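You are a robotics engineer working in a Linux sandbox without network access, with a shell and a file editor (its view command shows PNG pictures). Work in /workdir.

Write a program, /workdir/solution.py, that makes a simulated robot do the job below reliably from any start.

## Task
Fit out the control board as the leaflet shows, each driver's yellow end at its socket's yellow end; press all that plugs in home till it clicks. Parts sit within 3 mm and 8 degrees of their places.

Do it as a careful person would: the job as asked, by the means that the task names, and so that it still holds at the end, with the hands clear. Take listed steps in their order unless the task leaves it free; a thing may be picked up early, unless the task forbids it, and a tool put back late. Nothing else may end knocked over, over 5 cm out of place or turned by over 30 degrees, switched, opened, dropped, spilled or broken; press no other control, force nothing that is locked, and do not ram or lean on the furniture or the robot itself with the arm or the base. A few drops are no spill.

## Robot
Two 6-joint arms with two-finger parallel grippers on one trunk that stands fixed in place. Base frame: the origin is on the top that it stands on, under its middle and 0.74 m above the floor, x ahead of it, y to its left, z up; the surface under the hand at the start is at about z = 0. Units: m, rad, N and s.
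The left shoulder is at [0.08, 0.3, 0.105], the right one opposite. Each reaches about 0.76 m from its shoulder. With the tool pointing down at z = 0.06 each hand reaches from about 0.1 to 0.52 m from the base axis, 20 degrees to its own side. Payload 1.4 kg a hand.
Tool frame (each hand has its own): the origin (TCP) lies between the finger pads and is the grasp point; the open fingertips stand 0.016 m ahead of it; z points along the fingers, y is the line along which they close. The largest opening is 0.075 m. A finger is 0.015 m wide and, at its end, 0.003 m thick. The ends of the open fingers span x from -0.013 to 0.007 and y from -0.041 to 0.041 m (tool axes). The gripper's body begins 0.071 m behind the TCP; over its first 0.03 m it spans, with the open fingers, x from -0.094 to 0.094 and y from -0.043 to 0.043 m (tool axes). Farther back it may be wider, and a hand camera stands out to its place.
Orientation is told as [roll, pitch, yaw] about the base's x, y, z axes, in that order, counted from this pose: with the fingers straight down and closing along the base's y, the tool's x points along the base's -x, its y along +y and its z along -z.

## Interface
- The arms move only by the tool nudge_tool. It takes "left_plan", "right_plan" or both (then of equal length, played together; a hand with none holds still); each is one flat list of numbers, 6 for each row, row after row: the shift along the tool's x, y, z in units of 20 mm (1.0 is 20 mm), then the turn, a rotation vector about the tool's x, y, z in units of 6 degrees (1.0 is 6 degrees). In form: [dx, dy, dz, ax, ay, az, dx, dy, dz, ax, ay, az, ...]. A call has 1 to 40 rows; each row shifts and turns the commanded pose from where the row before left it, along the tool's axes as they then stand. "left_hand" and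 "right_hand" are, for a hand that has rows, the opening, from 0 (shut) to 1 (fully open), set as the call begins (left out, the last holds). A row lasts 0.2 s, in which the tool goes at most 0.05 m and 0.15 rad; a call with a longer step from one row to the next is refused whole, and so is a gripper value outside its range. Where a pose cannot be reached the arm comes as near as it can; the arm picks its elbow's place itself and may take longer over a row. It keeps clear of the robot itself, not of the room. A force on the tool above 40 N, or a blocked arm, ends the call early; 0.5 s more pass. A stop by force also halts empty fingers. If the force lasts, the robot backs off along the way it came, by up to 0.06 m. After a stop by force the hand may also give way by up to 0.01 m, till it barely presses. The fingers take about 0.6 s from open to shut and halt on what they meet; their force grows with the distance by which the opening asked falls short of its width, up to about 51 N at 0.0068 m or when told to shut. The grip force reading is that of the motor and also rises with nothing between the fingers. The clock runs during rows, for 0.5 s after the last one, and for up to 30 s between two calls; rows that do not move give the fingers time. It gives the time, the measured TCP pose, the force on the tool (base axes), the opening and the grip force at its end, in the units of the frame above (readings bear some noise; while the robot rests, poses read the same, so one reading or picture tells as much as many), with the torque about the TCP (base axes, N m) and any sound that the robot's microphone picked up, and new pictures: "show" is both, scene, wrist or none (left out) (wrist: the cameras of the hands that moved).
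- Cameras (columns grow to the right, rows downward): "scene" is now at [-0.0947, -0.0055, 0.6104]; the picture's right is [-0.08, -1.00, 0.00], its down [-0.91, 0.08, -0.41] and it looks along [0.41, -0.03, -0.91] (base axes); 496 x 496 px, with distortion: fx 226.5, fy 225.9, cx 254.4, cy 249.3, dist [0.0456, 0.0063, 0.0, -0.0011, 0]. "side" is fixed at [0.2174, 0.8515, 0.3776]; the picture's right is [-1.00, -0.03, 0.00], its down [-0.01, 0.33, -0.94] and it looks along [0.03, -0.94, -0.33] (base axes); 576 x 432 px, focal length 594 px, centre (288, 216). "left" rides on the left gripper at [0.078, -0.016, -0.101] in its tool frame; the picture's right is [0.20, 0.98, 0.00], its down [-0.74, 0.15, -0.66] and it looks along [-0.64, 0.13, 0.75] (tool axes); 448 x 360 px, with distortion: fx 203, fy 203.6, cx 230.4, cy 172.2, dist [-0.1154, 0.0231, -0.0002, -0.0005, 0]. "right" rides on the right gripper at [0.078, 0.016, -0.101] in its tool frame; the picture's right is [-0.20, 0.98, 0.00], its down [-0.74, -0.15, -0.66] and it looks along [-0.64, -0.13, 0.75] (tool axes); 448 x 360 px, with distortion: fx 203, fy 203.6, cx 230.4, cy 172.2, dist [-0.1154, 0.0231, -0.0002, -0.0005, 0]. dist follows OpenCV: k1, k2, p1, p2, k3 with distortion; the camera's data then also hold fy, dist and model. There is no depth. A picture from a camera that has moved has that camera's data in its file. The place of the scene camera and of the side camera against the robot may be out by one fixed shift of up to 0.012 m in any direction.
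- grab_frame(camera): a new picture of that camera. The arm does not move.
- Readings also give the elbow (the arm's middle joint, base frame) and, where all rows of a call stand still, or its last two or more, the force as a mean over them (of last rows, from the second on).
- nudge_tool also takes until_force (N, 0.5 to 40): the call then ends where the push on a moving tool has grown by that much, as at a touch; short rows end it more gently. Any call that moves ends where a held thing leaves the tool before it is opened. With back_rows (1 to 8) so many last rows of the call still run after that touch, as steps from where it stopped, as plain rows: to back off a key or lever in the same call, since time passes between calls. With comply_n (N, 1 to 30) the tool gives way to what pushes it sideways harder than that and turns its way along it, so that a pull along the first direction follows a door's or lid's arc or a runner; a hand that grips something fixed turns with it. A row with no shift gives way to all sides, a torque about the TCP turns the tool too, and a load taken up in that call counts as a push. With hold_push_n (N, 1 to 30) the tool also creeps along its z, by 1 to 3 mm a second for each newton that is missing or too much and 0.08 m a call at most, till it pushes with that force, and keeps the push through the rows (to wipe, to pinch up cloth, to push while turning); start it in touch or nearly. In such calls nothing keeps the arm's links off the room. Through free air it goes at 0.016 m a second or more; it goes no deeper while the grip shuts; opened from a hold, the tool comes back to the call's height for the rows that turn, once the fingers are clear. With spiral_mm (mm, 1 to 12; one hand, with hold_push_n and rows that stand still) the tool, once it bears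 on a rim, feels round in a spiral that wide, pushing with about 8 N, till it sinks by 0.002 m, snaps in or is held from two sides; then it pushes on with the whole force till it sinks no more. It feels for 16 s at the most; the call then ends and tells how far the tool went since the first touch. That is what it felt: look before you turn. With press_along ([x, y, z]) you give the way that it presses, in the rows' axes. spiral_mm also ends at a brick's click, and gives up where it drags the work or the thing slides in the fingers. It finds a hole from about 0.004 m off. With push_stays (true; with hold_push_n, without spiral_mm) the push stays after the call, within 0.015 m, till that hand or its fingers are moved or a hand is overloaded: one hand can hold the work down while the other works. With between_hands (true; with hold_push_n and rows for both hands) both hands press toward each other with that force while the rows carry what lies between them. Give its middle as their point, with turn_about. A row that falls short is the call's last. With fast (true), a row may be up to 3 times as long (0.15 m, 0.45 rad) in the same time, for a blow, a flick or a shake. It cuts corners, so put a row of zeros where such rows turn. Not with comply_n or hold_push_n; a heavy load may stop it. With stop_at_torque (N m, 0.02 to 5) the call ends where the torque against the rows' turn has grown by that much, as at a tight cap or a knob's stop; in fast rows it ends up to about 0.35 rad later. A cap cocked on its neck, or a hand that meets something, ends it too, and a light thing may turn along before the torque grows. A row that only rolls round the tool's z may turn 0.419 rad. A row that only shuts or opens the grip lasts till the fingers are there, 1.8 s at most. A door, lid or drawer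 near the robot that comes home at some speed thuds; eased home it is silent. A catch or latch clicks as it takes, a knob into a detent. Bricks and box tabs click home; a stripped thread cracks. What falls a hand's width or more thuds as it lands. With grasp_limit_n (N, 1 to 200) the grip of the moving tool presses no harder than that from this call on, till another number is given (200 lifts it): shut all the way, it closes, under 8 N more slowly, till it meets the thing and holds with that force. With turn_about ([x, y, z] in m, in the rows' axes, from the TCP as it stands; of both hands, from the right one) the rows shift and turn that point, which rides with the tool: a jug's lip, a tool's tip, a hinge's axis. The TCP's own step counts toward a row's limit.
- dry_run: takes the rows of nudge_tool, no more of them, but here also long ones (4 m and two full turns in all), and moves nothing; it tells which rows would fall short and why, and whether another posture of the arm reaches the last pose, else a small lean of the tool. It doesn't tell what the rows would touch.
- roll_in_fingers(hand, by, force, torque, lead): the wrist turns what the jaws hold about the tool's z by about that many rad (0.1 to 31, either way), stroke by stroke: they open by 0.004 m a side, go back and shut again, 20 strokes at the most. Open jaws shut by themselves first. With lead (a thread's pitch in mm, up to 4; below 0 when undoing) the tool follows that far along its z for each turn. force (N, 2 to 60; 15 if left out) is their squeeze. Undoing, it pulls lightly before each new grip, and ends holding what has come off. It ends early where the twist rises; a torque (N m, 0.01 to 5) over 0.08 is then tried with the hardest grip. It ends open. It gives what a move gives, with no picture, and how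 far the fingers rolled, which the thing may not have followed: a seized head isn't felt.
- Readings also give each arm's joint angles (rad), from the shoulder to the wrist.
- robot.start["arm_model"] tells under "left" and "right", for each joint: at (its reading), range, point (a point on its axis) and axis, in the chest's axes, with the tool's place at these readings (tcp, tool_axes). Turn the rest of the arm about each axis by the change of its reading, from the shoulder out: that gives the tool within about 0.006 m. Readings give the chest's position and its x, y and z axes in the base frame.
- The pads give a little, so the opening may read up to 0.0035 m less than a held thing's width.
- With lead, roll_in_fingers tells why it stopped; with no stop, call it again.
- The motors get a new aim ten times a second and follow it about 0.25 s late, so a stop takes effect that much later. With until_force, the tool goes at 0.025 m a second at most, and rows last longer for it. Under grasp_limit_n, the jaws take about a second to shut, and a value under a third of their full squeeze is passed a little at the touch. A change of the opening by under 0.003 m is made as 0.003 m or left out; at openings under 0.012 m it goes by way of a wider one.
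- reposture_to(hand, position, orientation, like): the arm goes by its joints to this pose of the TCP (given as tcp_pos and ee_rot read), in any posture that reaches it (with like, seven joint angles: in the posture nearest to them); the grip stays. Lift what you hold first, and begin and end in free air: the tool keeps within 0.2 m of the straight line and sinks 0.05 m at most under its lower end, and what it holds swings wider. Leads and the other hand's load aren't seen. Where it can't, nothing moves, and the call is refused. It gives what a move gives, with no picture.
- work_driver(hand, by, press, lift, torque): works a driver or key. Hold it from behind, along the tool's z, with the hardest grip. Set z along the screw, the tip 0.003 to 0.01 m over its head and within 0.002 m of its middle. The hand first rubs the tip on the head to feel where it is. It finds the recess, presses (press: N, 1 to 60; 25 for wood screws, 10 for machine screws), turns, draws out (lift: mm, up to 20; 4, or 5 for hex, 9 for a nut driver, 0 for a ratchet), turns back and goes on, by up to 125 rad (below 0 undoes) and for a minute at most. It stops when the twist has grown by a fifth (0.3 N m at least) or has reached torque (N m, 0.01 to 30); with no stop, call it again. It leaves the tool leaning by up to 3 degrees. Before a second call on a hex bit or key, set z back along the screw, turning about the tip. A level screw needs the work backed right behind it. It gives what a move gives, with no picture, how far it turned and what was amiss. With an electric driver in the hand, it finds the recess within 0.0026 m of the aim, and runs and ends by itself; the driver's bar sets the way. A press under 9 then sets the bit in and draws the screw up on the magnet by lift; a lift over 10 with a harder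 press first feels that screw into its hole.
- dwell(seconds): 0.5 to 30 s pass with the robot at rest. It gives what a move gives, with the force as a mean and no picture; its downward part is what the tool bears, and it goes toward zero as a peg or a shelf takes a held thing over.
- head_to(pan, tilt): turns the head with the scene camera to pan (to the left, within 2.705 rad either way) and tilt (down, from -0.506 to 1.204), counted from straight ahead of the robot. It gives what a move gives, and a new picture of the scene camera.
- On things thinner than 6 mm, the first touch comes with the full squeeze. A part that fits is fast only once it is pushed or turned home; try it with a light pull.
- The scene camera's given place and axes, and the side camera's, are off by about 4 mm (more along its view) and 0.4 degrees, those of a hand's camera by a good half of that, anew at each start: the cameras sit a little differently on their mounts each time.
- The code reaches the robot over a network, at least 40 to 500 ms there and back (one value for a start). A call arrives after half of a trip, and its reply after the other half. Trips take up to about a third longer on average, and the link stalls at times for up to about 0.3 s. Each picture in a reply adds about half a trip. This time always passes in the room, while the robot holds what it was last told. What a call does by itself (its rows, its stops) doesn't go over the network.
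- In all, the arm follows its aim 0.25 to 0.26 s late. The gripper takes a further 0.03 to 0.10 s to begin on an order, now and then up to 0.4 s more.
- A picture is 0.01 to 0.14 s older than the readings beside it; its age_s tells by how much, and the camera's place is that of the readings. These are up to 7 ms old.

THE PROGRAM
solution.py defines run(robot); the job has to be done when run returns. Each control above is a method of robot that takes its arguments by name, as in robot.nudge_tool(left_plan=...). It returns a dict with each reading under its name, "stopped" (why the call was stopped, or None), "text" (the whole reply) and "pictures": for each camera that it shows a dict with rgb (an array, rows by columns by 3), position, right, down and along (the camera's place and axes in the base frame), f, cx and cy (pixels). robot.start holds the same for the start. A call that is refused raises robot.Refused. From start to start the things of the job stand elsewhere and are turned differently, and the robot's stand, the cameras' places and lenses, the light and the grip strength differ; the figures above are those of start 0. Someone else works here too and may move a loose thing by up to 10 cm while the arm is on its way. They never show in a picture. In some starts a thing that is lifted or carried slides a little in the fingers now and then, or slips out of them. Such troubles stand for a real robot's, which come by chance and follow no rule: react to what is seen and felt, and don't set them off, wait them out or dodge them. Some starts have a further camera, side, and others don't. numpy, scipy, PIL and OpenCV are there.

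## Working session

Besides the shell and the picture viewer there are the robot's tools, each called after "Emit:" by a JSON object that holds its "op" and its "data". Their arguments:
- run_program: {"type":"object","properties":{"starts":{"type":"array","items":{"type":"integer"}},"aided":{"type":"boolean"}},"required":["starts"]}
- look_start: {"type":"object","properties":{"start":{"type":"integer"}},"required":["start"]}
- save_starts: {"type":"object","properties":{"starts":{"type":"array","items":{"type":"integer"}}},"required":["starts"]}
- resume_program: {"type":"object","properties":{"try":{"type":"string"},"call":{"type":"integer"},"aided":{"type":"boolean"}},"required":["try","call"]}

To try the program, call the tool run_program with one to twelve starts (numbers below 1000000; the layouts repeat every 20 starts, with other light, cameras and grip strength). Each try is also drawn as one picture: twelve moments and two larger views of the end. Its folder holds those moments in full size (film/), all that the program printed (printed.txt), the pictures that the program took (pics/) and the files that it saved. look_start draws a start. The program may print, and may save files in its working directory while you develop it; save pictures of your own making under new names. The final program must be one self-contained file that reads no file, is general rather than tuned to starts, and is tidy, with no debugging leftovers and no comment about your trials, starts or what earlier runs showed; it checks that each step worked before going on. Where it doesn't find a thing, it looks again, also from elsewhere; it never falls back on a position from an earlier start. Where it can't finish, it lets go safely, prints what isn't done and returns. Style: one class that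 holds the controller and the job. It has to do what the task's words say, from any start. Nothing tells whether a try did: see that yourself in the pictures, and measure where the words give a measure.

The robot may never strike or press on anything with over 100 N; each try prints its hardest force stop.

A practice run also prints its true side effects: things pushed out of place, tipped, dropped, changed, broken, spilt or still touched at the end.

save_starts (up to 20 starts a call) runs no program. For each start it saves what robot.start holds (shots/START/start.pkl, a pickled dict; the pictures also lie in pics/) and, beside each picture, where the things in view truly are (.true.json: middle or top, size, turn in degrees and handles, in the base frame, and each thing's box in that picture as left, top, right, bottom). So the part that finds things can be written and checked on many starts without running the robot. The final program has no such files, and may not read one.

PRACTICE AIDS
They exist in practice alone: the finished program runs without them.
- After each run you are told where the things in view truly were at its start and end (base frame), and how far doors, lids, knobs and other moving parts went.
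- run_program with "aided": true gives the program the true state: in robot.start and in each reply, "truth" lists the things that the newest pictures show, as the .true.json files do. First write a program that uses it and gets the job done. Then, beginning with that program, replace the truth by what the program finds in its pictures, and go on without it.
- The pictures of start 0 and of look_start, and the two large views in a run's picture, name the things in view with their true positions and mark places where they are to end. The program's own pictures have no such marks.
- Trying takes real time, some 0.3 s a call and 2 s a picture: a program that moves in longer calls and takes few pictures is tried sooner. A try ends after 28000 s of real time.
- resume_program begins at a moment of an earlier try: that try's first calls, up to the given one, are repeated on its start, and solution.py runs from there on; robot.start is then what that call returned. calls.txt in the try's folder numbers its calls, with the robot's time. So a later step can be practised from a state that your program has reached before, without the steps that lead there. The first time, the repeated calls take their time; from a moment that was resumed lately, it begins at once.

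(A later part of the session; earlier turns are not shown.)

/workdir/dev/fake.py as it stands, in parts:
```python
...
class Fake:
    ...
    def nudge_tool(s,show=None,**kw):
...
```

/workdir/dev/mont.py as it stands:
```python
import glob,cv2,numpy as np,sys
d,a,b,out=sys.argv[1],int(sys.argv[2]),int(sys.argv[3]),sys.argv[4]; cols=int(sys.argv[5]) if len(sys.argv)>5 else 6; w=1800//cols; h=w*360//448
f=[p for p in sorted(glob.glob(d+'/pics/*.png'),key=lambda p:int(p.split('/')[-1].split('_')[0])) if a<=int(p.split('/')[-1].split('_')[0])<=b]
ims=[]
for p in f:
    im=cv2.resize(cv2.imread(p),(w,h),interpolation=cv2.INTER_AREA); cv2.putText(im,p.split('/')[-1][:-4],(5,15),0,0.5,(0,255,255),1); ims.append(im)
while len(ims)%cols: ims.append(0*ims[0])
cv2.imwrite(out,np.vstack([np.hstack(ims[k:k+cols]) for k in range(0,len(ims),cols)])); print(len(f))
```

```bash
cd /workdir; cp solution.py dev/solution_034.py; cat > solution.py <<'E'
import numpy as np
def run(robot):
    print(robot.start['text'] if 'text' in robot.start else robot.start.keys())
    for plan in ([0,0,0,0,0,0],[0,0,-0.1,0,0,0],[0,0,0.1,0,0,0],[0,0,0.2,0,0,0],[0,0,0.4,0,0,0]*3,[0,0,0.4,0,0,0]*3,[0,0,-0.4,0,0,0]*7):
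        r=robot.nudge_tool(right_plan=plan)
        print(plan[:6],len(plan)//6,r['time_s'],r['right_tcp_pos'],r['right_contact_force'],r['left_tcp_pos'],r['stopped'])
        print('   ',r['text'][:400].replace('\n',' | '))
E
```

```text
(no output)
```

Emit:
{"op": "resume_program", "data": {"try": "034_start161", "call": 812}}

```text
start 161: the program ran to its end; ended at 1352 s after 7 calls; force stops 0; side effects: none; picture: runs/035_start161/film.png
truly, at the start (base frame, m): control board middle [0.366, -0.05, 0.03], turned 10.0 degrees; fan bridge middle [0.517, -0.367, 0.025], turned -51.0 degrees; axis driver module middle [0.248, 0.265, 0.011], turned -176.0 degrees; axis driver module middle [0.519, 0.347, 0.011], turned 53.0 degrees; axis driver module middle [0.362, 0.16, 0.017], turned 169.0 degrees; axis driver module middle [0.468, 0.123, 0.008], turned -74.0 degrees; extruder driver module middle [0.552, 0.167, 0.012], turned 4.0 degrees; blade fuse middle [0.374, -0.261, 0.011], turned -104.0 degrees; blade fuse middle [0.356, -0.421, 0.011], turned -20.0 degrees; blade fuse middle [0.29, -0.202, 0.011], turned -179.0 degrees; bed relay middle [0.482, 0.25, 0.023], turned 22.0 degrees; radio card middle [0.452, 0.204, 0.033], turned -84.0 degrees; memory stick middle [0.337, -0.382, 0.02], turned -89.0 degrees; parts board middle [0.394, -0.302, 0.01], turned -89.0 degrees; parts board middle [0.387, 0.253, 0.01], turned -84.0 degrees; leaflet middle [0.668, -0.016, 0.133], turned -86.0 degrees
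truly, at the end (base frame, m): control board middle [0.366, -0.05, 0.03], turned 10.0 degrees; fan bridge middle [0.517, -0.367, 0.025], turned -51.0 degrees; axis driver module middle [0.291, -0.036, 0.055], turned 10.0 degrees; axis driver module middle [0.326, -0.03, 0.056], turned 10.0 degrees; axis driver module middle [0.362, -0.025, 0.056], turned 10.0 degrees; axis driver module middle [0.397, -0.019, 0.056], turned 10.0 degrees; extruder driver module middle [0.433, -0.013, 0.056], turned 10.0 degrees; blade fuse middle [0.286, -0.107, 0.056], turned -170.0 degrees; blade fuse middle [0.318, -0.101, 0.056], turned 10.0 degrees; blade fuse middle [0.346, -0.122, 0.053], turned 157.0 degrees; bed relay middle [0.482, 0.25, 0.023], turned 7.0 degrees; radio card middle [0.452, 0.204, 0.033], turned -84.0 degrees; memory stick middle [0.337, -0.382, 0.02], turned -89.0 degrees; parts board middle [0.394, -0.302, 0.01], turned -89.0 degrees; parts board middle [0.387, 0.253, 0.01], turned -84.0 degrees
.3735, 0.2098] | left_ee_rot: [-0.007, -0.681, 0.358] | left_contact_force: [0.1, 0.0, -0.6] | left_wrist_torque: [-0.01, 0.02, -0.01] | left_gripper_width: 0.013 | left_gripper_force: 0.1 | left_joint angles: [-0.346, -0.602, 0.0, 1.998, 1.065, 1.573, 0.01] | left_elbow: [-0.0619, 0.256, 0.3229] | right_tcp_pos: [0.1705, -0.2277, 0.0407] | right_ee_rot: [0.398, -0.122, 1.799]
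[0, 0, 0.2, 0, 0, 0] 1 1347.2 [0.1689, -0.2277, 0.0374] [-1.4, -1.6, -0.3] [0.2655, 0.3735, 0.2098] None
    time_s: 1347.2 | left_tcp_pos: [0.2655, 0.3735, 0.2098] | left_ee_rot: [-0.007, -0.683, 0.358] | left_contact_force: [-0.1, -0.3, 0.0] | left_wrist_torque: [-0.02, -0.01, 0.0] | left_gripper_width: 0.013 | left_gripper_force: 0.1 | left_joint angles: [-0.346, -0.602, 0.0, 1.998, 1.065, 1.573, 0.01] | left_elbow: [-0.0619, 0.256, 0.3229] | right_tcp_pos: [0.1689, -0.2277, 0.0374] | right_ee_rot: [0.4, -0.122, 1.803] | r
[0, 0, 0.4, 0, 0, 0] 3 1348.5 [0.16, -0.227, 0.0193] [3.3, -0.5, 6.2] [0.2655, 0.3735, 0.2098] None
    time_s: 1348.5 | left_tcp_pos: [0.2655, 0.3735, 0.2098] | left_ee_rot: [-0.007, -0.683, 0.358] | left_contact_force: [-1.3, 0.4, 0.6] | left_wrist_torque: [-0.02, -0.02, 0.01] | left_gripper_width: 0.013 | left_gripper_force: 0.1 | left_joint angles: [-0.346, -0.602, 0.0, 1.998, 1.065, 1.573, 0.01] | left_elbow: [-0.062, 0.2561, 0.322] | right_tcp_pos: [0.16, -0.227, 0.0193] | right_ee_rot: [0.396, -0.122, 1.802] | rig
[0, 0, 0.4, 0, 0, 0] 3 1349.7 [0.1588, -0.2265, 0.0169] [8.2, 2.5, 28.5] [0.2655, 0.3735, 0.2099] None
    time_s: 1349.7 | left_tcp_pos: [0.2655, 0.3735, 0.2099] | left_ee_rot: [-0.007, -0.683, 0.358] | left_contact_force: [0.2, 0.4, 0.6] | left_wrist_torque: [0.01, 0.02, -0.02] | left_gripper_width: 0.013 | left_gripper_force: 0.1 | left_joint angles: [-0.346, -0.602, 0.0, 1.998, 1.065, 1.573, 0.01] | left_elbow: [-0.062, 0.2561, 0.322] | right_tcp_pos: [0.1588, -0.2265, 0.0169] | right_ee_rot: [0.372, -0.098, 1.801] | ri
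[0, 0, -0.4, 0, 0, 0] 7 1351.8 [0.1709, -0.2275, 0.043] [-0.7, -0.8, 0.0] [0.2655, 0.3735, 0.2099] None
    time_s: 1351.8 | left_tcp_pos: [0.2655, 0.3735, 0.2099] | left_ee_rot: [-0.007, -0.683, 0.358] | left_contact_force: [0.5, -0.7, 0.2] | left_wrist_torque: [0.0, -0.02, -0.05] | left_gripper_width: 0.013 | left_gripper_force: 0.0 | left_joint angles: [-0.346, -0.602, 0.0, 1.998, 1.065, 1.573, 0.01] | left_elbow: [-0.062, 0.2561, 0.322] | right_tcp_pos: [0.1709, -0.2275, 0.043] | right_ee_rot: [0.401, -0.122, 1.801] | ri
```

```bash
cd /workdir; cp dev/solution_034.py solution.py; cd runs/034_start161; python3 - <<'E'
import glob
f=sorted(glob.glob('pics/*.png'),key=lambda p:int(p.split('/')[-1].split('_')[0]))[4:]
L=[l.split() for l in open('calls.txt')]
g=[k for k,l in enumerate(L) if l[3]!='nudge_tool']
print(len(f),len(g),set(l[3] for l in L))
m=dict(zip(g,f))
s=''
for k,l in enumerate(L):
    if k in m and 722<=int(m[k][5:].split('_')[0])<=840: print(s,'->',l[0],m[k][5:-4],round(float(l[1])-float(L[k-1][1]),1))
    if k in m: s=''
    else: s+=' %.1f'%(float(l[1])-float(L[k-1][1]))
E
cd /workdir; grep -h -A1 "SEAT" runs/0[12]*_start*/printed.txt | grep -v '^--' | head; ls runs/027*/ runs/026*/ | head -30; grep -n "def note" -A32 src/e_filter.py
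```

```text
447 20 {'nudge_tool', 'grab_frame'}
runs/026_start101/:
calls.txt
events.pkl
film
film.png
job_0.pkl
job_end.pkl
log.pkl
look
notes.txt
pics
printed.txt
solution.py
src

runs/026_start102/:
calls.txt
events.pkl
film
film.png
job_0.pkl
job_end.pkl
log.pkl
look
notes.txt
pics
printed.txt
solution.py
src

64:    def note(self, reply):
65-        """Takes in the readings of a reply."""
66-        self.reply = reply
67-        self.clicks += any(sound in str(reply.get('heard')) for sound in ('snap', 'click'))
68-        for hand in HANDS:
69-            q = joints_for(hand, tool_reading(reply, hand))[0]
70-            moved = norm(q - self.q.get(hand, q))
71-            if moved > 0.002:
72-                kept, cells = 0.96 * np.exp(-moved / 0.8), FIRST[hand] + DRIFT
73-                self.state[cells] *= kept
74-                self.cov[cells] *= kept
75-                self.cov[:, cells] *= kept
76-                self.cov[cells, cells] += (1 - kept ** 2) * DRIFT_SIZE ** 2
77-            self.q[hand], self.opening[hand] = q, reply[hand + '_gripper_width']
78-
79-    def joint_errors(self, hand, q, state):
80-        e = state[..., FIRST[hand]:]
81-        return e[..., OFFSET] + e[..., DRIFT] + (e[..., SAG] + USUAL_SAG) * gravity_torques(hand, q)
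82-
83-    def links(self, hand, q, state=None):
84-        """Where the links and the tool truly are at these joint readings."""
85-        state = self.state if state is None else state
86-        return shifted(link_frames(hand, q + self.joint_errors(hand, q, state)), state[..., None, FIRST[hand] + BASE])
87-
88-    def tool(self, hand, state=None):
89-        return self.links(hand, self.q[hand], state)[..., -1, :, :]
90-
91-    def joints(self, hand, M):
92-        """The joint readings at which the tool truly is at these poses, and their room to the limits."""
93-        true, room = joints_for(hand, shifted(M, -self.state[FIRST[hand] + BASE]))
94-        q = true - self.joint_errors(hand, true - self.joint_errors(hand, true, self.state), self.state)
95-        return q, np.minimum(room, joint_room(q))
96-
```

```bash
cd /workdir; grep -n "def snap" -A22 src/*.py | cut -d- -f3- | head -40; for f in runs/02[3-7]_start*/notes.txt; do grep -h -E "SEAT|PULL|END" $f | grep -A2 SEAT | grep -v '^--' | sed "s#^#${f:5:12} #"; done | cut -c1-150 | head -150
```

```text
src/g_survey.py:18:    def snap(self, name):
        """A new picture from a camera at rest."""
        if name == 'scene':
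            return self.view_of(name, self.robot.grab_frame(camera=name)['pictures'][name])
        return self.view_of(name, self.nudge(name, show='wrist')['pictures'][name])

    def plan(self, views, height, paints, grounds=GROUNDS):
        return plan_of([(view, self.camera(view)) for view in views], height, paints, grounds)

    def find_board(self, view):
        """Searches a whole picture for the control board; tells whether it was found."""
        paints, before = ['pcb', 'black', 'yellow', 'case'], (self.board.X, self.cov.copy())
        plan = self.plan([self.masked(view, things=[self.leaflet])], 0.046, paints)
        for _, X in plan_search(plan, self.board.shape, paints, np.arange(60) * np.pi / 30)[:4]:
            self.place(self.board, X, ON_TABLE)
            if self.sight_large(self.board, view):
                return True
        self.board.X, self.cov = before
        return False

    def sight_board(self, view):
        """Measures the control board in a picture; if it has been moved, it is found anew and the step is given up."""
        seen = self.sight_large(self.board, view)
023_start41/ 1269 745 SEAT [ 1.26 -1.53  6.29 -7.34 14.76 -1.31] 6.39
023_start41/ 1273 747 PULL 2.89
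023_start41/ 1298 763 END 15 A fuse True True [  1.47   0.44   1.02   7.32 -13.6   -6.18]
023_start41/ 2012 1198 SEAT [ 1.91  2.86 11.19 -4.24 11.1   3.52] 11.31
023_start41/ 2016 1200 PULL 4.73
023_start41/ 2050 1226 END memory stick True True [-0.75  0.41  1.14 40.02 12.4  -0.24]
023_start41/ 2119 1272 SEAT [ 0.3   0.11  0.35 18.44  0.12  2.85] 0.79
023_start41/ 2124 1275 END fan bridge False True [ 0.57  0.54  0.59 12.17 -4.39  0.3 ]
023_start42/ 811 455 SEAT [-0.29  2.22  5.18 20.43 -2.15 -5.25] 5.4
023_start42/ 815 457 PULL 1.71
023_start42/ 833 466 END extruder driver False True [ -9.53   8.64   2.32  69.76 -48.   -52.61]
023_start42/ 1008 564 SEAT [ 0.07  0.08  2.4  -6.13 -4.24  7.5 ] 2.5
023_start42/ 1012 566 PULL 0.91
023_start42/ 1031 575 END extruder driver False True [ 0.61  1.61  1.78 15.28 31.    8.97]
023_start42/ 1995 1175 SEAT [-0.71  0.84  0.09 16.6   7.3   3.19] 1.27
023_start42/ 2000 1178 END fan bridge False True [-0.86  0.39  0.49 14.7  -2.54  1.43]
023_start43/ 482 227 SEAT [-1.26 -1.64  5.42 -5.93  2.48 10.33] 5.5
023_start43/ 485 229 PULL 0.68
023_start43/ 507 242 END X driver False True [ -2.    -4.25   4.99 -73.79 -10.05  58.18]
023_start43/ 2292 1369 SEAT [ -1.4    3.22   9.07 169.41   4.47   5.63] 9.86
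023_start43/ 2296 1371 PULL 9.95
023_start46/ 653 312 SEAT [-0.01 -0.12  3.12 -8.55 -0.74  2.01] 3.21
023_start46/ 657 314 PULL 6.4
023_start46/ 692 337 SEAT [  2.48  -0.85   6.01   4.62  -1.61 -16.96] 6.07
023_start46/ 696 339 PULL -0.02
023_start46/ 718 350 END Z1 driver False True [ -0.49  -9.61  10.91 -97.14 -23.05 -44.47]
023_start46/ 778 388 SEAT [ 0.16  1.72  3.39 17.29 -0.68  4.83] 3.57
023_start46/ 782 390 PULL 6.37
023_start46/ 804 404 SEAT [  1.01  -1.54   9.04 -10.48  -7.02   0.04] 9.2
023_start46/ 808 406 PULL 10.22
023_start46/ 837 429 SEAT [-1.38 -0.72  7.24 30.55 -4.11  0.71] 7.59
023_start46/ 840 431 PULL 8.29
023_start46/ 877 458 SEAT [ 0.23  2.22  3.8  20.79 -3.8  29.54] 4.04
023_start46/ 880 460 PULL 0.65
023_start46/ 899 473 END Z1 driver False True [  0.24   1.15   1.87 -83.95 -20.45  48.72]
023_start46/ 1017 550 SEAT [0.   0.54 2.49 5.34 2.01 5.73] 2.55
023_start46/ 1021 552 PULL 7.7
023_start46/ 1047 569 END Z1 driver True True [-0.4   2.37  1.95  9.71 -4.18 -8.34]
023_start47/ 1427 961 SEAT [  0.22   1.38   4.02  17.19 -12.08   8.7 ] 4.27
023_start47/ 1430 963 PULL 2.57
023_start47/ 1458 988 SEAT [  0.83   1.14   4.9   14.   -13.15   6.39] 5.11
023_start47/ 1462 990 PULL 5.74
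023_start47/ 1489 1017 SEAT [ -0.17   2.83   6.07  53.98  -0.22 -22.86] 6.74
023_start47/ 1492 1019 PULL 6.75
023_start47/ 1515 1040 SEAT [  1.25   0.96   7.49   2.44 -15.18   7.23] 7.57
023_start47/ 1518 1042 PULL 4.69
023_start47/ 1540 1062 SEAT [-0.4   2.54  4.99 64.25  6.68  3.39] 5.82
023_start47/ 1543 1064 PULL 9.08
023_start47/ 1581 1102 SEAT [  0.81   1.52   6.47  16.45 -18.75  14.08] 6.73
023_start47/ 1584 1104 PULL 9.5
023_start47/ 1626 1143 SEAT [  5.7    0.43   5.66   6.12 -33.6    3.53] 5.84
023_start47/ 1629 1145 PULL 9.7
023_start47/ 1945 1345 END radio card True True [ -0.15  -0.7    0.39 -17.07  12.8    7.46]
023_start47/ 2059 1425 SEAT [-0.21 -1.57  5.11  1.43 -6.52  4.04] 5.17
023_start47/ 2067 1431 END memory stick True True [-0.41 -1.21  0.49 -7.48  6.61  1.88]
023_start47/ 2129 1475 SEAT [  1.03   1.45   0.11  12.47 -14.23  -0.03] 1.96
023_start47/ 2133 1478 END fan bridge False True [0.64 0.43 0.52 9.6  9.41 0.33]
023_start48/ 360 175 SEAT [  0.88   0.34   4.45 -10.43   4.12  -3.69] 4.59
023_start48/ 363 177 PULL 0.32
023_start48/ 383 188 END X driver False True [ -0.31  -2.85   7.05 -72.21  -0.75  -1.46]
023_start48/ 436 229 SEAT [ -0.54  -0.54   5.64 -11.27 -13.93  -3.49] 5.86
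023_start48/ 440 231 PULL 8.17
023_start48/ 462 248 SEAT [ -0.15   0.88   3.35 -30.18   3.57  -6.18] 3.68
023_start48/ 465 250 PULL 11.64
023_start48/ 506 289 SEAT [ 1.78 -3.64  7.66  0.13 -7.08  0.24] 7.71
023_start48/ 510 291 PULL 1.77
023_start48/ 527 304 END X driver False True [ -15.29    7.02    1.63    8.64 -164.02   27.88]
023_start48/ 628 387 SEAT [  2.4    1.06   6.21  -5.34 -29.15  -1.7 ] 6.49
023_start48/ 631 389 PULL 5.23
023_start48/ 656 406 END X driver True True [-0.77 -0.21 -1.08  0.99 11.76  0.25]
023_start48/ 1118 729 SEAT [ 0.29  1.64  2.17 13.04 -7.48 -8.83] 2.36
023_start48/ 1122 731 PULL 9.83
023_start48/ 1148 748 END extruder driver True True [-0.93  0.3  -1.39  6.95  5.2   7.53]
023_start48/ 1803 1197 SEAT [ 0.53  3.4  10.14  6.34  9.07  7.51] 10.24
023_start48/ 1806 1199 PULL 10.26
023_start48/ 1847 1233 SEAT [ -0.05   3.25  11.81 -14.58  13.63  -2.22] 11.99
023_start48/ 1850 1235 PULL 7.58
023_start48/ 1892 1271 SEAT [ 0.98  4.17 10.43 -0.44 19.52 -1.02] 10.6
023_start48/ 1896 1273 PULL 8.83
023_start48/ 1936 1306 SEAT [-0.17  3.26 12.97 -5.49  9.84 -7.28] 13.08
023_start48/ 1939 1308 PULL 8.46
023_start48/ 1982 1344 SEAT [ 0.11  4.03 12.39  1.63  5.48 -1.99] 12.45
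023_start48/ 1985 1346 PULL 9.17
023_start48/ 2025 1380 SEAT [   0.3     3.61   14.06 -133.02  -28.27  -13.29] 14.89
023_start48/ 2028 1382 PULL 5.13
023_start48/ 2062 1408 END memory stick True True [-1.22  0.47  1.61 25.79 14.17 -4.54]
023_start48/ 2134 1454 SEAT [ 0.82 -0.07  0.31 10.87 -6.53 -0.24] 1.28
023_start48/ 2139 1457 END fan bridge False True [ 0.64 -0.    0.55 -2.73 -7.98 -0.21]
023_start49/ 759 360 SEAT [ -0.22  -0.42   3.32   9.68 -21.49 -17.89] 3.58
023_start49/ 763 362 PULL 2.97
023_start49/ 790 379 END Z1 driver True True [  1.16   1.63  -0.84  10.91   3.08 -11.28]
023_start49/ 1177 613 SEAT [ 0.13 -0.47  1.91 -1.31 -8.45 -2.44] 1.98
023_start49/ 1181 615 PULL 4.91
023_start49/ 1204 629 END extruder driver True True [-0.81  0.14  0.15  8.07  9.93 -3.81]
023_start49/ 2297 1279 SEAT [-0.47  0.22  1.69 21.87  6.51 -5.47] 2.92
023_start49/ 2302 1282 END fan bridge False True [-0.51  0.41  1.61 12.44 11.07 -4.2 ]
023_start49/ 2341 1303 END fan bridge False True [-0.24  0.56  1.02 20.87 14.19 -5.35]
023_start50/ 1659 1033 SEAT [ 1.2  -0.81 10.85 16.14  4.06  5.03] 10.95
023_start50/ 1662 1035 PULL -0.6
023_start50/ 1682 1048 END memory stick False False [ 3.74 -0.31 -0.27 24.26 25.72 34.69]
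023_start50/ 1914 1178 SEAT [-2.56 -3.64 11.74 -2.52  4.37 -8.93] 11.79
023_start50/ 1918 1180 PULL 5.42
023_start50/ 1938 1196 SEAT [ -0.27  -2.92  12.09 -34.36  -2.17 -12.55] 12.27
023_start50/ 1942 1198 PULL 5.95
023_start50/ 1981 1233 SEAT [ -1.21  -1.92  12.18   5.1   -0.05 -13.06] 12.2
023_start50/ 1985 1235 PULL 4.31
023_start50/ 2000 1247 SEAT [ 0.31 -0.74 12.16 -5.29  4.87 -7.43] 12.22
023_start50/ 2003 1249 PULL 4.18
023_start50/ 2043 1284 SEAT [-0.3  -0.27 12.21  3.73 -5.56 -6.97] 12.28
023_start50/ 2046 1286 PULL 0.49
023_start50/ 2066 1298 END memory stick False True [  4.7   -5.2   12.42 -81.21  43.37  34.22]
023_start51/ 441 273 SEAT [  0.45  -0.88   5.02 -17.34   0.65  -4.96] 5.2
023_start51/ 444 275 PULL 5.35
023_start51/ 465 291 END Y driver True True [ -0.68   1.88  -0.6   13.77 -17.46 -11.32]
023_start51/ 688 456 SEAT [-0.34 -0.2   3.33  1.83  2.21 -3.58] 3.37
023_start51/ 692 458 PULL 2.54
023_start51/ 716 474 END Z2 driver True True [  0.58   0.03  -0.38   8.1  -26.47  -4.41]
023_start51/ 1648 1130 SEAT [  -0.09   -1.73    8.33 -112.39   18.77    7.22] 8.99
023_start51/ 1665 1140 END memory stick False True [ 0.72 16.19 11.31 79.96  6.98 -1.87]
023_start51/ 1915 1315 SEAT [ -1.01   1.73   9.39  38.61 -10.92   2.71] 9.65
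023_start51/ 1919 1317 PULL 10.29
023_start51/ 1955 1349 SEAT [ 0.58  2.09 10.93 29.61 -2.04  2.86] 11.08
023_start51/ 1958 1351 PULL 6.47
023_start51/ 1994 1383 SEAT [  0.21   0.41  11.52 -12.33   1.5    9.86] 11.59
023_start51/ 1997 1385 PULL 7.92
023_start51/ 2034 1418 SEAT [ 1.64  2.64 11.22 28.59 -4.48 11.91] 11.38
023_start51/ 2037 1420 PULL 6.57
023_start51/ 2075 1454 SEAT [ -2.34   1.26  12.31 -35.71   6.26   8.19] 12.52
023_start51/ 2078 1456 PULL -0.08
023_start51/ 2095 1466 END memory stick False True [ -4.69 -12.62  14.86 -37.86  79.23 -38.51]
023_start51/ 2193 1539 SEAT [ 1.19 -3.67  9.96 -2.28 -9.27 11.65] 10.05
023_start51/ 2196 1541 PULL 11.59
023_start51/ 2235 1577 SEAT [  0.97   1.07  10.33  89.93 -21.67   2.61] 10.91
023_start51/ 2238 1579 PULL 8.31
023_start51/ 2258 1595 SEAT [  0.84  -2.92  11.96 -87.42   3.15  15.96] 12.38
023_start51/ 2261 1597 PULL 13.43
023_start51/ 2296 1628 SEAT [  1.     2.91  12.47 -38.28  -3.3   15.3 ] 12.67
023_start51/ 2300 1630 PULL 1.27
023_start51/ 2316 1640 END memory stick False False [ 1.89  5.71 12.49 -9.93 -4.16 21.63]
023_start53/ 1202 612 SEAT [  0.27   1.2    5.96  22.37 -12.43   9.79] 6.21
023_start53/ 1206 614 PULL 4.03
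023_start53/ 1264 653 END 10 A fuse True True [-0.3  -0.46 -0.9   8.43  8.64 -7.71]
023_start53/ 1969 1060 SEAT [-0.13  0.07  5.55 -0.85  2.39 -0.59] 5.57
023_start53/ 1990 1072 END memory stick False True [ -0.67   0.02   3.45 -11.52 -44.11   3.24]
023_start53/ 2037 1097 END memory stick True True [ -1.54   0.22   2.56 183.93 -25.97  45.49]
023_start53/ 2462 1304 SEAT [  0.15  -0.4    0.76 -23.03  -4.77  -0.6 ] 1.81
023_start53/ 2467 1307 END fan bridge False True [  0.17  -0.59   0.83 -11.01  -2.86   0.97]
023_start54/ 1081 652 SEAT [-0.95  1.64  6.4  14.38  1.36 -4.34] 6.54
023_start54/ 1085 654 PULL 5.21
023_start54/ 1118 679 END 15 A fuse True True [-1.21 -0.57  0.43  4.3   3.92  3.73]
```

```bash
cd /workdir; python3 - <<'E'
import glob,re
for f in sorted(glob.glob('runs/02[4-7]_start*/notes.txt')):
    L=open(f).read().split('\n'); name=''
    for i,l in enumerate(L):
        if ' PLAN ' in l: name=' '.join(l.split()[3:5])
        if ' PULL ' in l and 'stick' not in name:
            seat=[x for x in L[i-8:i] if ' SEAT ' in x]
            p=float(l.split()[-1])
            if p<5:
                nxt=[x for x in L[i:i+120] if re.search(' (END|SETBACK|PLAN|press) ',x)][:6]
                print(f[5:17],name,seat[-1][seat[-1].index('['):],'PULL',p)
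                for x in nxt:
                    if 'press' not in x: print('        ',x[:130])
                    if 'END' in x: break
E
```

```text
(no output)
```

```bash
cd /workdir; ls -d runs/02[4-7]_start* | tr '\n' ' '; grep -c PULL runs/02[4-7]_start*/notes.txt | tr '\n' ' '; grep -h -E "PLAN" runs/026_start101/notes.txt | head -3; for f in runs/02[4-7]_start*/notes.txt; do grep -h -E "SEAT|PULL|END" $f | grep -B1 -A1 PULL | grep -v '^--' | sed "s#^#${f:5:12} #"; done | cut -c1-120 | head -120
```

```text
runs/024_start41 runs/024_start43 runs/024_start48 runs/024_start50 runs/024_start51 runs/024_start56 runs/024_start60 runs/024_start64 runs/024_start65 runs/024_start72 runs/024_start75 runs/024_start77 runs/025_start80 runs/025_start83 runs/025_start84 runs/025_start85 runs/025_start86 runs/025_start90 runs/025_start91 runs/025_start92 runs/025_start95 runs/025_start97 runs/025_start98 runs/025_start99 runs/026_start101 runs/026_start102 runs/026_start103 runs/026_start104 runs/026_start106 runs/026_start108 runs/026_start110 runs/026_start111 runs/026_start112 runs/026_start113 runs/026_start116 runs/026_start117 runs/027_start121 runs/027_start122 runs/027_start123 runs/027_start126 runs/027_start127 runs/027_start128 runs/027_start129 runs/027_start132 runs/027_start133 runs/027_start134 runs/027_start136 runs/027_start137 runs/024_start41/notes.txt:0 runs/024_start43/notes.txt:0 runs/024_start48/notes.txt:0 runs/024_start50/notes.txt:0 runs/024_start51/notes.txt:0 runs/024_start56/notes.txt:0 runs/024_start60/notes.txt:0 runs/024_start64/notes.txt:0 runs/024_start65/notes.txt:0 runs/024_start72/notes.txt:0 runs/024_start75/notes.txt:0 runs/024_start77/notes.txt:0 runs/025_start80/notes.txt:0 runs/025_start83/notes.txt:1 runs/025_start84/notes.txt:0 runs/025_start85/notes.txt:0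 runs/025_start86/notes.txt:1 runs/025_start90/notes.txt:1 runs/025_start91/notes.txt:3 runs/025_start92/notes.txt:3 runs/025_start95/notes.txt:1 runs/025_start97/notes.txt:3 runs/025_start98/notes.txt:0 runs/025_start99/notes.txt:2 runs/026_start101/notes.txt:0 runs/026_start102/notes.txt:0 runs/026_start103/notes.txt:0 runs/026_start104/notes.txt:0 runs/026_start106/notes.txt:0 runs/026_start108/notes.txt:0 runs/026_start110/notes.txt:0 runs/026_start111/notes.txt:0 runs/026_start112/notes.txt:0 runs/026_start113/notes.txt:0 runs/026_start116/notes.txt:0 runs/026_start117/notes.txt:0 runs/027_start121/notes.txt:0 runs/027_start122/notes.txt:0 runs/027_start123/notes.txt:2 runs/027_start126/notes.txt:1 runs/027_start127/notes.txt:0 runs/027_start128/notes.txt:2 runs/027_start129/notes.txt:0 runs/027_start132/notes.txt:2 runs/027_start133/notes.txt:1 runs/027_start134/notes.txt:0 runs/027_start136/notes.txt:1 runs/027_start137/notes.txt:1 215 75 PLAN memory stick 2.02 ['right'] [2.02]
242 95 PLAN memory stick 1.81 ['right'] [1.81]
025_start83/ 833 460 SEAT [ 2.32 -1.82  4.62 -0.03 -8.38  2.38] 4.69
025_start83/ 836 461 PULL 19.03
025_start83/ 880 493 END Z2 driver True True [-0.07 -0.99 -0.96 -2.04 -3.22 -1.68]
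025_start86/ 655 337 SEAT [ -0.48  -4.65   5.33 -13.9   -7.94  -2.16] 5.53
025_start86/ 658 338 PULL 13.89
025_start86/ 693 362 END Z1 driver True True [ 1.56 -0.73 -1.58 -1.38  2.59  2.82]
025_start90/ 305 161 SEAT [  0.89  -3.08   5.1  -15.83   5.31   2.28] 5.3
025_start90/ 308 162 PULL 14.92
025_start90/ 329 176 END X driver True True [ 0.43 -0.06 -0.99  3.07  0.92  7.27]
025_start91/ 826 459 SEAT [  0.15   0.88   3.38  21.94  -3.57 -10.17] 3.63
025_start91/ 829 460 PULL 9.44
025_start91/ 848 472 END extruder driver True True [-0.21  0.4   0.04 -8.71 -1.84  1.35]
025_start91/ 1557 915 SEAT [-0.13  1.07  7.84  3.69 -0.73  0.15] 7.91
025_start91/ 1560 916 PULL 9.26
025_start91/ 1601 942 SEAT [ 0.26  1.96  8.16 -0.78  1.09  9.93] 8.18
025_start91/ 1604 943 PULL 10.36
025_start91/ 1632 966 END relay True True [ 0.52 -1.15  0.04  8.83 -7.7   5.21]
025_start92/ 357 187 SEAT [  1.25  -2.42   5.61 -13.8   -0.59   1.33] 5.76
025_start92/ 360 188 PULL 11.69
025_start92/ 393 213 END X driver True True [-0.11  0.78 -1.18  3.01 17.59 -3.55]
025_start92/ 623 375 SEAT [ -0.2   -0.47   1.55  -7.34   8.23 -12.27] 1.69
025_start92/ 626 376 PULL 15.3
025_start92/ 649 393 END Z1 driver True True [-0.44  0.57 -1.7  -0.27  5.44  0.24]
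025_start92/ 860 548 SEAT [ 0.16  0.68  3.03 -0.16 14.82 -4.07] 3.14
025_start92/ 863 549 PULL 14.16
025_start92/ 888 565 END extruder driver True True [ 0.54  1.46 -0.69  2.77 14.12 -1.28]
025_start95/ 374 172 SEAT [ 1.29 -0.09  5.88 -1.4  -1.85 -1.75] 5.91
025_start95/ 377 173 PULL 10.61
025_start95/ 419 205 END X driver True True [-0.34 -0.22 -1.17 -0.24  5.31 -7.54]
025_start97/ 520 248 SEAT [  0.16   0.49   2.46  -5.72   3.19 -12.35] 2.55
025_start97/ 523 249 PULL 8.71
025_start97/ 557 275 SEAT [  0.31   0.27   3.92 -10.87  27.72  -7.56] 4.24
025_start97/ 560 276 PULL 25.91
025_start97/ 580 292 END Y driver True True [ -0.24  -0.02   0.64 -12.12  -2.55 -10.13]
025_start97/ 980 552 SEAT [  0.32   1.01   2.35   3.76  21.33 -17.2 ] 2.55
025_start97/ 983 553 PULL 12.53
025_start97/ 1012 574 END extruder driver True True [-0.92 -1.83 -1.07 -9.81  1.31 -3.04]
025_start99/ 1373 849 SEAT [ 0.53 -1.13  5.89 -6.71 -0.59  5.04] 5.98
025_start99/ 1376 850 PULL 11.86
025_start99/ 1410 876 SEAT [ 1.35  0.01  5.95 -0.05 21.23  4.83] 6.02
025_start99/ 1413 877 PULL 5.73
025_start99/ 1458 916 END radio card True True [-0.11  0.48 -0.34  2.24 -3.09 10.47]
027_start123 2264 1225 SEAT [-1.31 -1.49  6.09  2.23 -1.81  8.63] 6.12
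027_start123 2267 1226 PULL 9.54
027_start123 2328 1268 SEAT [ -0.04  -3.45   5.3  -11.71 -20.19   6.62] 5.51
027_start123 2332 1269 PULL 10.58
027_start123 2384 1308 END radio card True True [ 0.89 -0.52 -0.67 -1.45 -7.09 -7.04]
027_start126 1099 685 SEAT [-1.31  0.24  6.42  5.16  4.67  1.56] 6.48
027_start126 1102 686 PULL 9.83
027_start126 1123 703 END 15 A fuse True True [ 0.51  0.47  0.25  1.32 -2.17 -4.93]
027_start128 703 349 SEAT [ -0.02  -0.78   4.25 -11.01   7.28   3.6 ] 4.42
027_start128 706 350 PULL 12.83
027_start128 746 378 END Z1 driver True True [-0.35  0.09 -0.43  5.37 -1.54  2.07]
027_start128 907 469 SEAT [ 0.38  1.86  2.01  0.2  -5.14  0.18] 2.05
027_start128 910 470 PULL 16.68
027_start128 959 502 END Z2 driver True True [-1.44 -0.5  -2.28 -8.46 11.27  4.62]
027_start132 599 336 SEAT [-0.33  0.28  2.43 -5.2   7.19  1.19] 2.54
027_start132 602 337 PULL 13.37
027_start132 626 352 END Z1 driver True True [-0.64  0.63 -0.6   2.73 -5.94 -2.42]
027_start132 825 486 SEAT [-0.19  0.63  3.16 -4.24  9.77  7.84] 3.28
027_start132 828 487 PULL 12.14
027_start132 861 512 END extruder driver True True [-0.41  0.32 -0.95  4.07 12.93 -8.56]
027_start133 1002 561 SEAT [-0.    1.02  2.58  0.51 -0.77  7.86] 2.59
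027_start133 1005 562 PULL 10.65
027_start133 1026 576 END Z2 driver True True [ 0.24 -0.47 -1.27  2.88  2.42  3.88]
027_start136 1528 845 SEAT [ 0.04  2.03  5.69  8.48  3.06 13.06] 5.8
027_start136 1531 846 PULL 9.99
027_start136 1564 872 END radio card True True [-0.94 -1.   -0.34 -9.93  9.84 -3.69]
027_start137 608 354 SEAT [  0.23   0.35   2.55  -6.3    6.44 -10.43] 2.66
027_start137 611 355 PULL 15.8
027_start137 642 380 END Z1 driver True True [ -1.82  -1.1   -0.74 -25.07   9.36 -14.46]
```

```bash
cd /workdir; grep -n "SIGNS\|BOARD_BEDS\|^BEDS\|^GROUNDS" src/*.py | cut -c1-220; grep -n "^PAINT" -A12 src/*.py | cut -c1-200; grep -n "def evidence" -A16 src/d_vision.py; grep -n "def view_of" -A22 src/*.py | cut -d- -f3-; grep -n "def masked" -A14 src/*.py | cut -d- -f3-;  grep -n "def survey" -A30 src/*.py | cut -d- -f3-; cat dev/t91.py
```

```text
src/g_survey.py:7:SIGNS = dict(blue=1, red=1, scarlet=1, green=1, orange=1, purple=1, yellow=1, black=0.5, ivory=0.25)
src/g_survey.py:8:GROUNDS = [PAINT[name] for name in ('wood', 'grain', 'ply', 'paper')]
src/g_survey.py:9:BEDS = [PAINT[name] for name in ('wood', 'grain', 'ply', 'pink')]
src/g_survey.py:10:BOARD_BEDS = BEDS + [PAINT[name] for name in ('pcb', 'terminal', 'black', 'case', 'yellow', 'cream', 'steel')]
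src/h_parts.py:32:        signs = np.clip(evidence(view.rgb, list(SIGNS), BOARD_BEDS if aboard else BEDS) - 0.5, 0, 1)
src/h_parts.py:34:        view.signs = (signs * np.array([*SIGNS.values()], F32)).max(-1) * uncovered
src/b_shapes.py:6:PAINT = dict(
src/b_shapes.py-7-    unknown=(0, 0, 0), blue=(42, 80, 138), red=(150, 33, 27), yellow=(185, 140, 36), white=(190, 170, 148),
src/b_shapes.py-8-    black=(46, 39, 32), gold=(135, 98, 40), steel=(168, 152, 134), orange=(200, 99, 36), purple=(80, 46, 104),
src/b_shapes.py-9-    green=(58, 141, 71), scarlet=(196, 56, 50), pcb=(45, 95, 60), case=(150, 150, 155), slot=(15, 15, 15),
src/b_shapes.py-10-    cream=(205, 195, 170), terminal=(65, 135, 80), pink=(195, 118, 122), grey=(130, 120, 110),
src/b_shapes.py-11-    ply=(225, 186, 140), paper=(218, 193, 166), wood=(205, 160, 115), ivory=(218, 196, 172), finger=(62, 58, 55),
src/b_shapes.py-12-    shield=(160, 130, 96), grain=(190, 134, 88))
src/b_shapes.py-13-
src/b_shapes.py-14-
src/b_shapes.py-15-def span(centre, size):
src/b_shapes.py-16-    return centre - size / 2, centre + size / 2
src/b_shapes.py-17-
src/b_shapes.py-18-
303:def evidence(rgb, paints, grounds):
304-    """How much each pixel speaks for each paint rather than for one of the background colours."""
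305-    look = traits(rgb)
306-    ground = np.min([unlikeness(look, colour, 0.8) for colour in grounds], 0)
307-    signs = np.stack([ground - unlikeness(look, PAINT[paint], 0.2) for paint in paints], -1)
308-    if 'steel' in paints:  # It mirrors the other paints.
309-        steel = signs[..., paints.index('steel')]
310-        np.maximum(steel, signs.max(-1) - 0.4, out=steel)
311-    return signs
312-
313-
314-def grounds_round(view, spot, radius):
315-    """The main colours in a ring round a camera point."""
316-    ring = spin(Z_AXIS, np.arange(48) * np.pi / 24)[:, None, :, 0] * radius * np.array([1.05, 1.2, 1.35, 1.5])[:, None]
317-    px = np.clip(pixels(view.lens, spot + ring @ facing(spot).T), 0, np.subtract(view.lens.size, 1)).astype(int)
318-    samples = view.rgb[px[..., 1], px[..., 0]].reshape(-1, 3)
319-    cv2.setRNGSeed(0)
src/e_filter.py:150:    def view_of(self, name, picture):
        """A picture at full and at half size."""
        views, rgb = [], picture['rgb'].astype(F32) * self.gains.get(name, F32(1))
        for k in (1, 2):
            optics = (picture['f'] / k, picture.get('fy', picture['f']) / k, (picture['cx'] + 0.5) / k - 0.5,
                      (picture['cy'] + 0.5) / k - 0.5, tuple(picture.get('dist', [0] * 5)), rgb.shape[1::-1])
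            if optics not in self.lenses:
                self.lenses[optics] = lens_of(*optics)
            views.append(Record(name=name, rgb=rgb, lens=self.lenses[optics], blur=0.65 if k == 1 else 0.4,
                                given=camera_reading(picture), q=dict(self.q), opening=dict(self.opening),
                                open=np.ones(rgb.shape[:2], F32)))
            rgb = halved(rgb)
        views[0].half, self.lens[name] = views[1], views[0].lens
        return views[0]

    def balance(self, name, picture):
        """Sets a camera's colour gains so that the wood in its picture has its usual colour."""
        view = self.masked(self.view_of(name, picture))
        px, shown = plan_pixels(view, self.camera(view), 0)
        near = (shown > 0.99)[60:-60, 35:190]
        rgb = cv2.remap(view.rgb, px, None, cv2.INTER_LINEAR)[60:-60, 35:190][near]
        wood = rgb[(rgb[:, 0] > 1.05 * rgb[:, 1]) & (rgb[:, 1] > 1.1 * rgb[:, 2]) & (rgb[:, 0] > 70)]
        self.gains[name] = (np.array(PAINT['wood']) / np.median(wood, 0)).astype(F32)
src/e_filter.py:174:    def masked(self, view, thing=None, things=None):
        """The view with what the robot and known things cover marked as not open."""
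        others = self.others(view, thing, things)
        keys, _ = render(view.half.lens, np.array([(0, 0), view.half.lens.size]), BACKDROP, np.eye(4), others)
        covered = cv2.dilate((keys == 1).astype(np.uint8), np.ones((3, 3), np.uint8))
        view.open = 1 - cv2.resize(covered.astype(F32), view.lens.size)
        return view

    def arm_shapes(self, hand, view=None):
        """An arm and its hand as they stand now, or as they stood for a picture."""
        frames = self.links(hand, (view or self).q[hand])
        return list(zip(ARM_SHAPES, frames)) + [(hand_shape(hand, (view or self).opening[hand]), frames[-1])]

    def others(self, view, thing=None, things=None):
        """What may hide a thing in a picture, in the camera's frame."""
src/g_survey.py:108:    def survey(self):
        """Pictures of the whole table, in which the parts boards are found."""
        self.fence_in(0.065)
        for hand in HANDS:
            self.rest(hand)
        sweep = [self.masked(self.snap('scene'), things=[self.board, self.leaflet])]
        for hand in HANDS:
            views = self.overview(hand)
            mean = dict(self.reply['pictures'][hand], rgb=np.mean([view.rgb for view in views], 0) / self.gains[hand])
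            self.sight_fingers(self.view_of(hand, mean))
            self.find_tray(hand, views + sweep[:1])
            for view in views:
                self.sight_large(self.trays[hand], view)
            sweep += views
            self.rest(hand)
        self.fence_in(0)
        return sweep
"""Bridge search on the saved pictures of a run without logs."""
import sys,glob,json,importlib.util,os
from rec import *
import cv2
spec=importlib.util.spec_from_file_location('S',os.environ.get('BUILT','/workdir/built.py')); S=importlib.util.module_from_spec(spec); spec.loader.exec_module(S); globals().update({k:v for k,v in vars(S).items() if k[0]!='_'})
cv2.setNumThreads(1)
def pic(p):
    d=json.load(open(p[:-3]+'json')); d['rgb']=cv2.imread(p)[...,::-1].copy(); return d
def num(p): return int(p.split('/')[-1].split('_')[0])
def name(p): return p.split('_')[-1][:-4]
def make(run):
    files=sorted(glob.glob(f'/workdir/runs/{run}/pics/*.png'),key=num)
    start=pickle.load(open('/workdir/runs/027_start121/log.pkl','rb'))[2]
    mounts={h:inv(tool_reading(start,h))@camera_reading(start['pictures'][h]) for h in HANDS}
    return files,start,mounts
def job(run,k):
    files,_,_=make(run); start=pickle.load(open(f'/workdir/shots/{k}/start.pkl','rb'))
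    j=Job(Record(start=start)); assert j.first_look(); return j,files
def view(j,p,opening):
    h=name(p); d=pic(p); j.q=dict(REST); j.opening=dict(opening)
    if h!='scene': j.q[h]=joints_for(h,camera_reading(d)@inv(j.mounts[h]))[0]
    return j.view_of(h,d)
def survey(j,files,opening):
    views=[]
    for p in files:
        v=view(j,p,opening); j.sight_large(j.board,v); views.append(v)
    views=[j.masked(v,things=[j.board,j.leaflet]) for v in views]
    for h in HANDS:
        own=[v for v in views if v.name==h]; j.find_tray(h,own+views[:1])
        for v in own: j.sight_large(j.trays[h],v)
    return views
FLIP=twist(np.r_[0,0,0,np.pi,0,0],0.035*Z_AXIS)
def report(j,views,tag):
    b=j.parts[-1]; b.X=None; got=[]; inner=j.refined
    def refined(*a,**k):
        r=inner(*a,**k); got.append((a,r)); return r
    j.refined=refined; j.find_bridge(b,views); j.refined=inner
    a,best=max(got,key=lambda g:g[1].value); shots=a[0]
    allshots=[Record(view=v,into=inv(j.camera(v)),others=j.others(v,b),grounds=BEDS,grain=1) for v in views]
    out=[]
    for sh in (shots,allshots):
        out.append([round(inner(sh,Record(shape=b.shape,X=best.X@F),[1.5]*3+[0.5]*5).value) for F in (np.eye(4),FLIP)])
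    print(tag,[round(g[1].value) for g in got],'mid',j.middle(b)*1e3,'z axis',b.X[:3,2],'same/flip',out,flush=True)
if __name__=='__main__':
    for k in map(int,sys.argv[1:]):
        j,files=job(f'028_start{k}',k)
        first=[p for p in files if num(p)>0][:11]
        report(j,survey(j,first,dict(left=.075,right=.075)),k)
        if k==153:
            report(j,survey(j,[p for p in files if 1222<=num(p)<=1243],dict(left=.016,right=.052)),'153 second')
```

```bash
cd /workdir; python3 dev/mont.py runs/034_start161 860 990 v/a.png 8
```

```text
62
```

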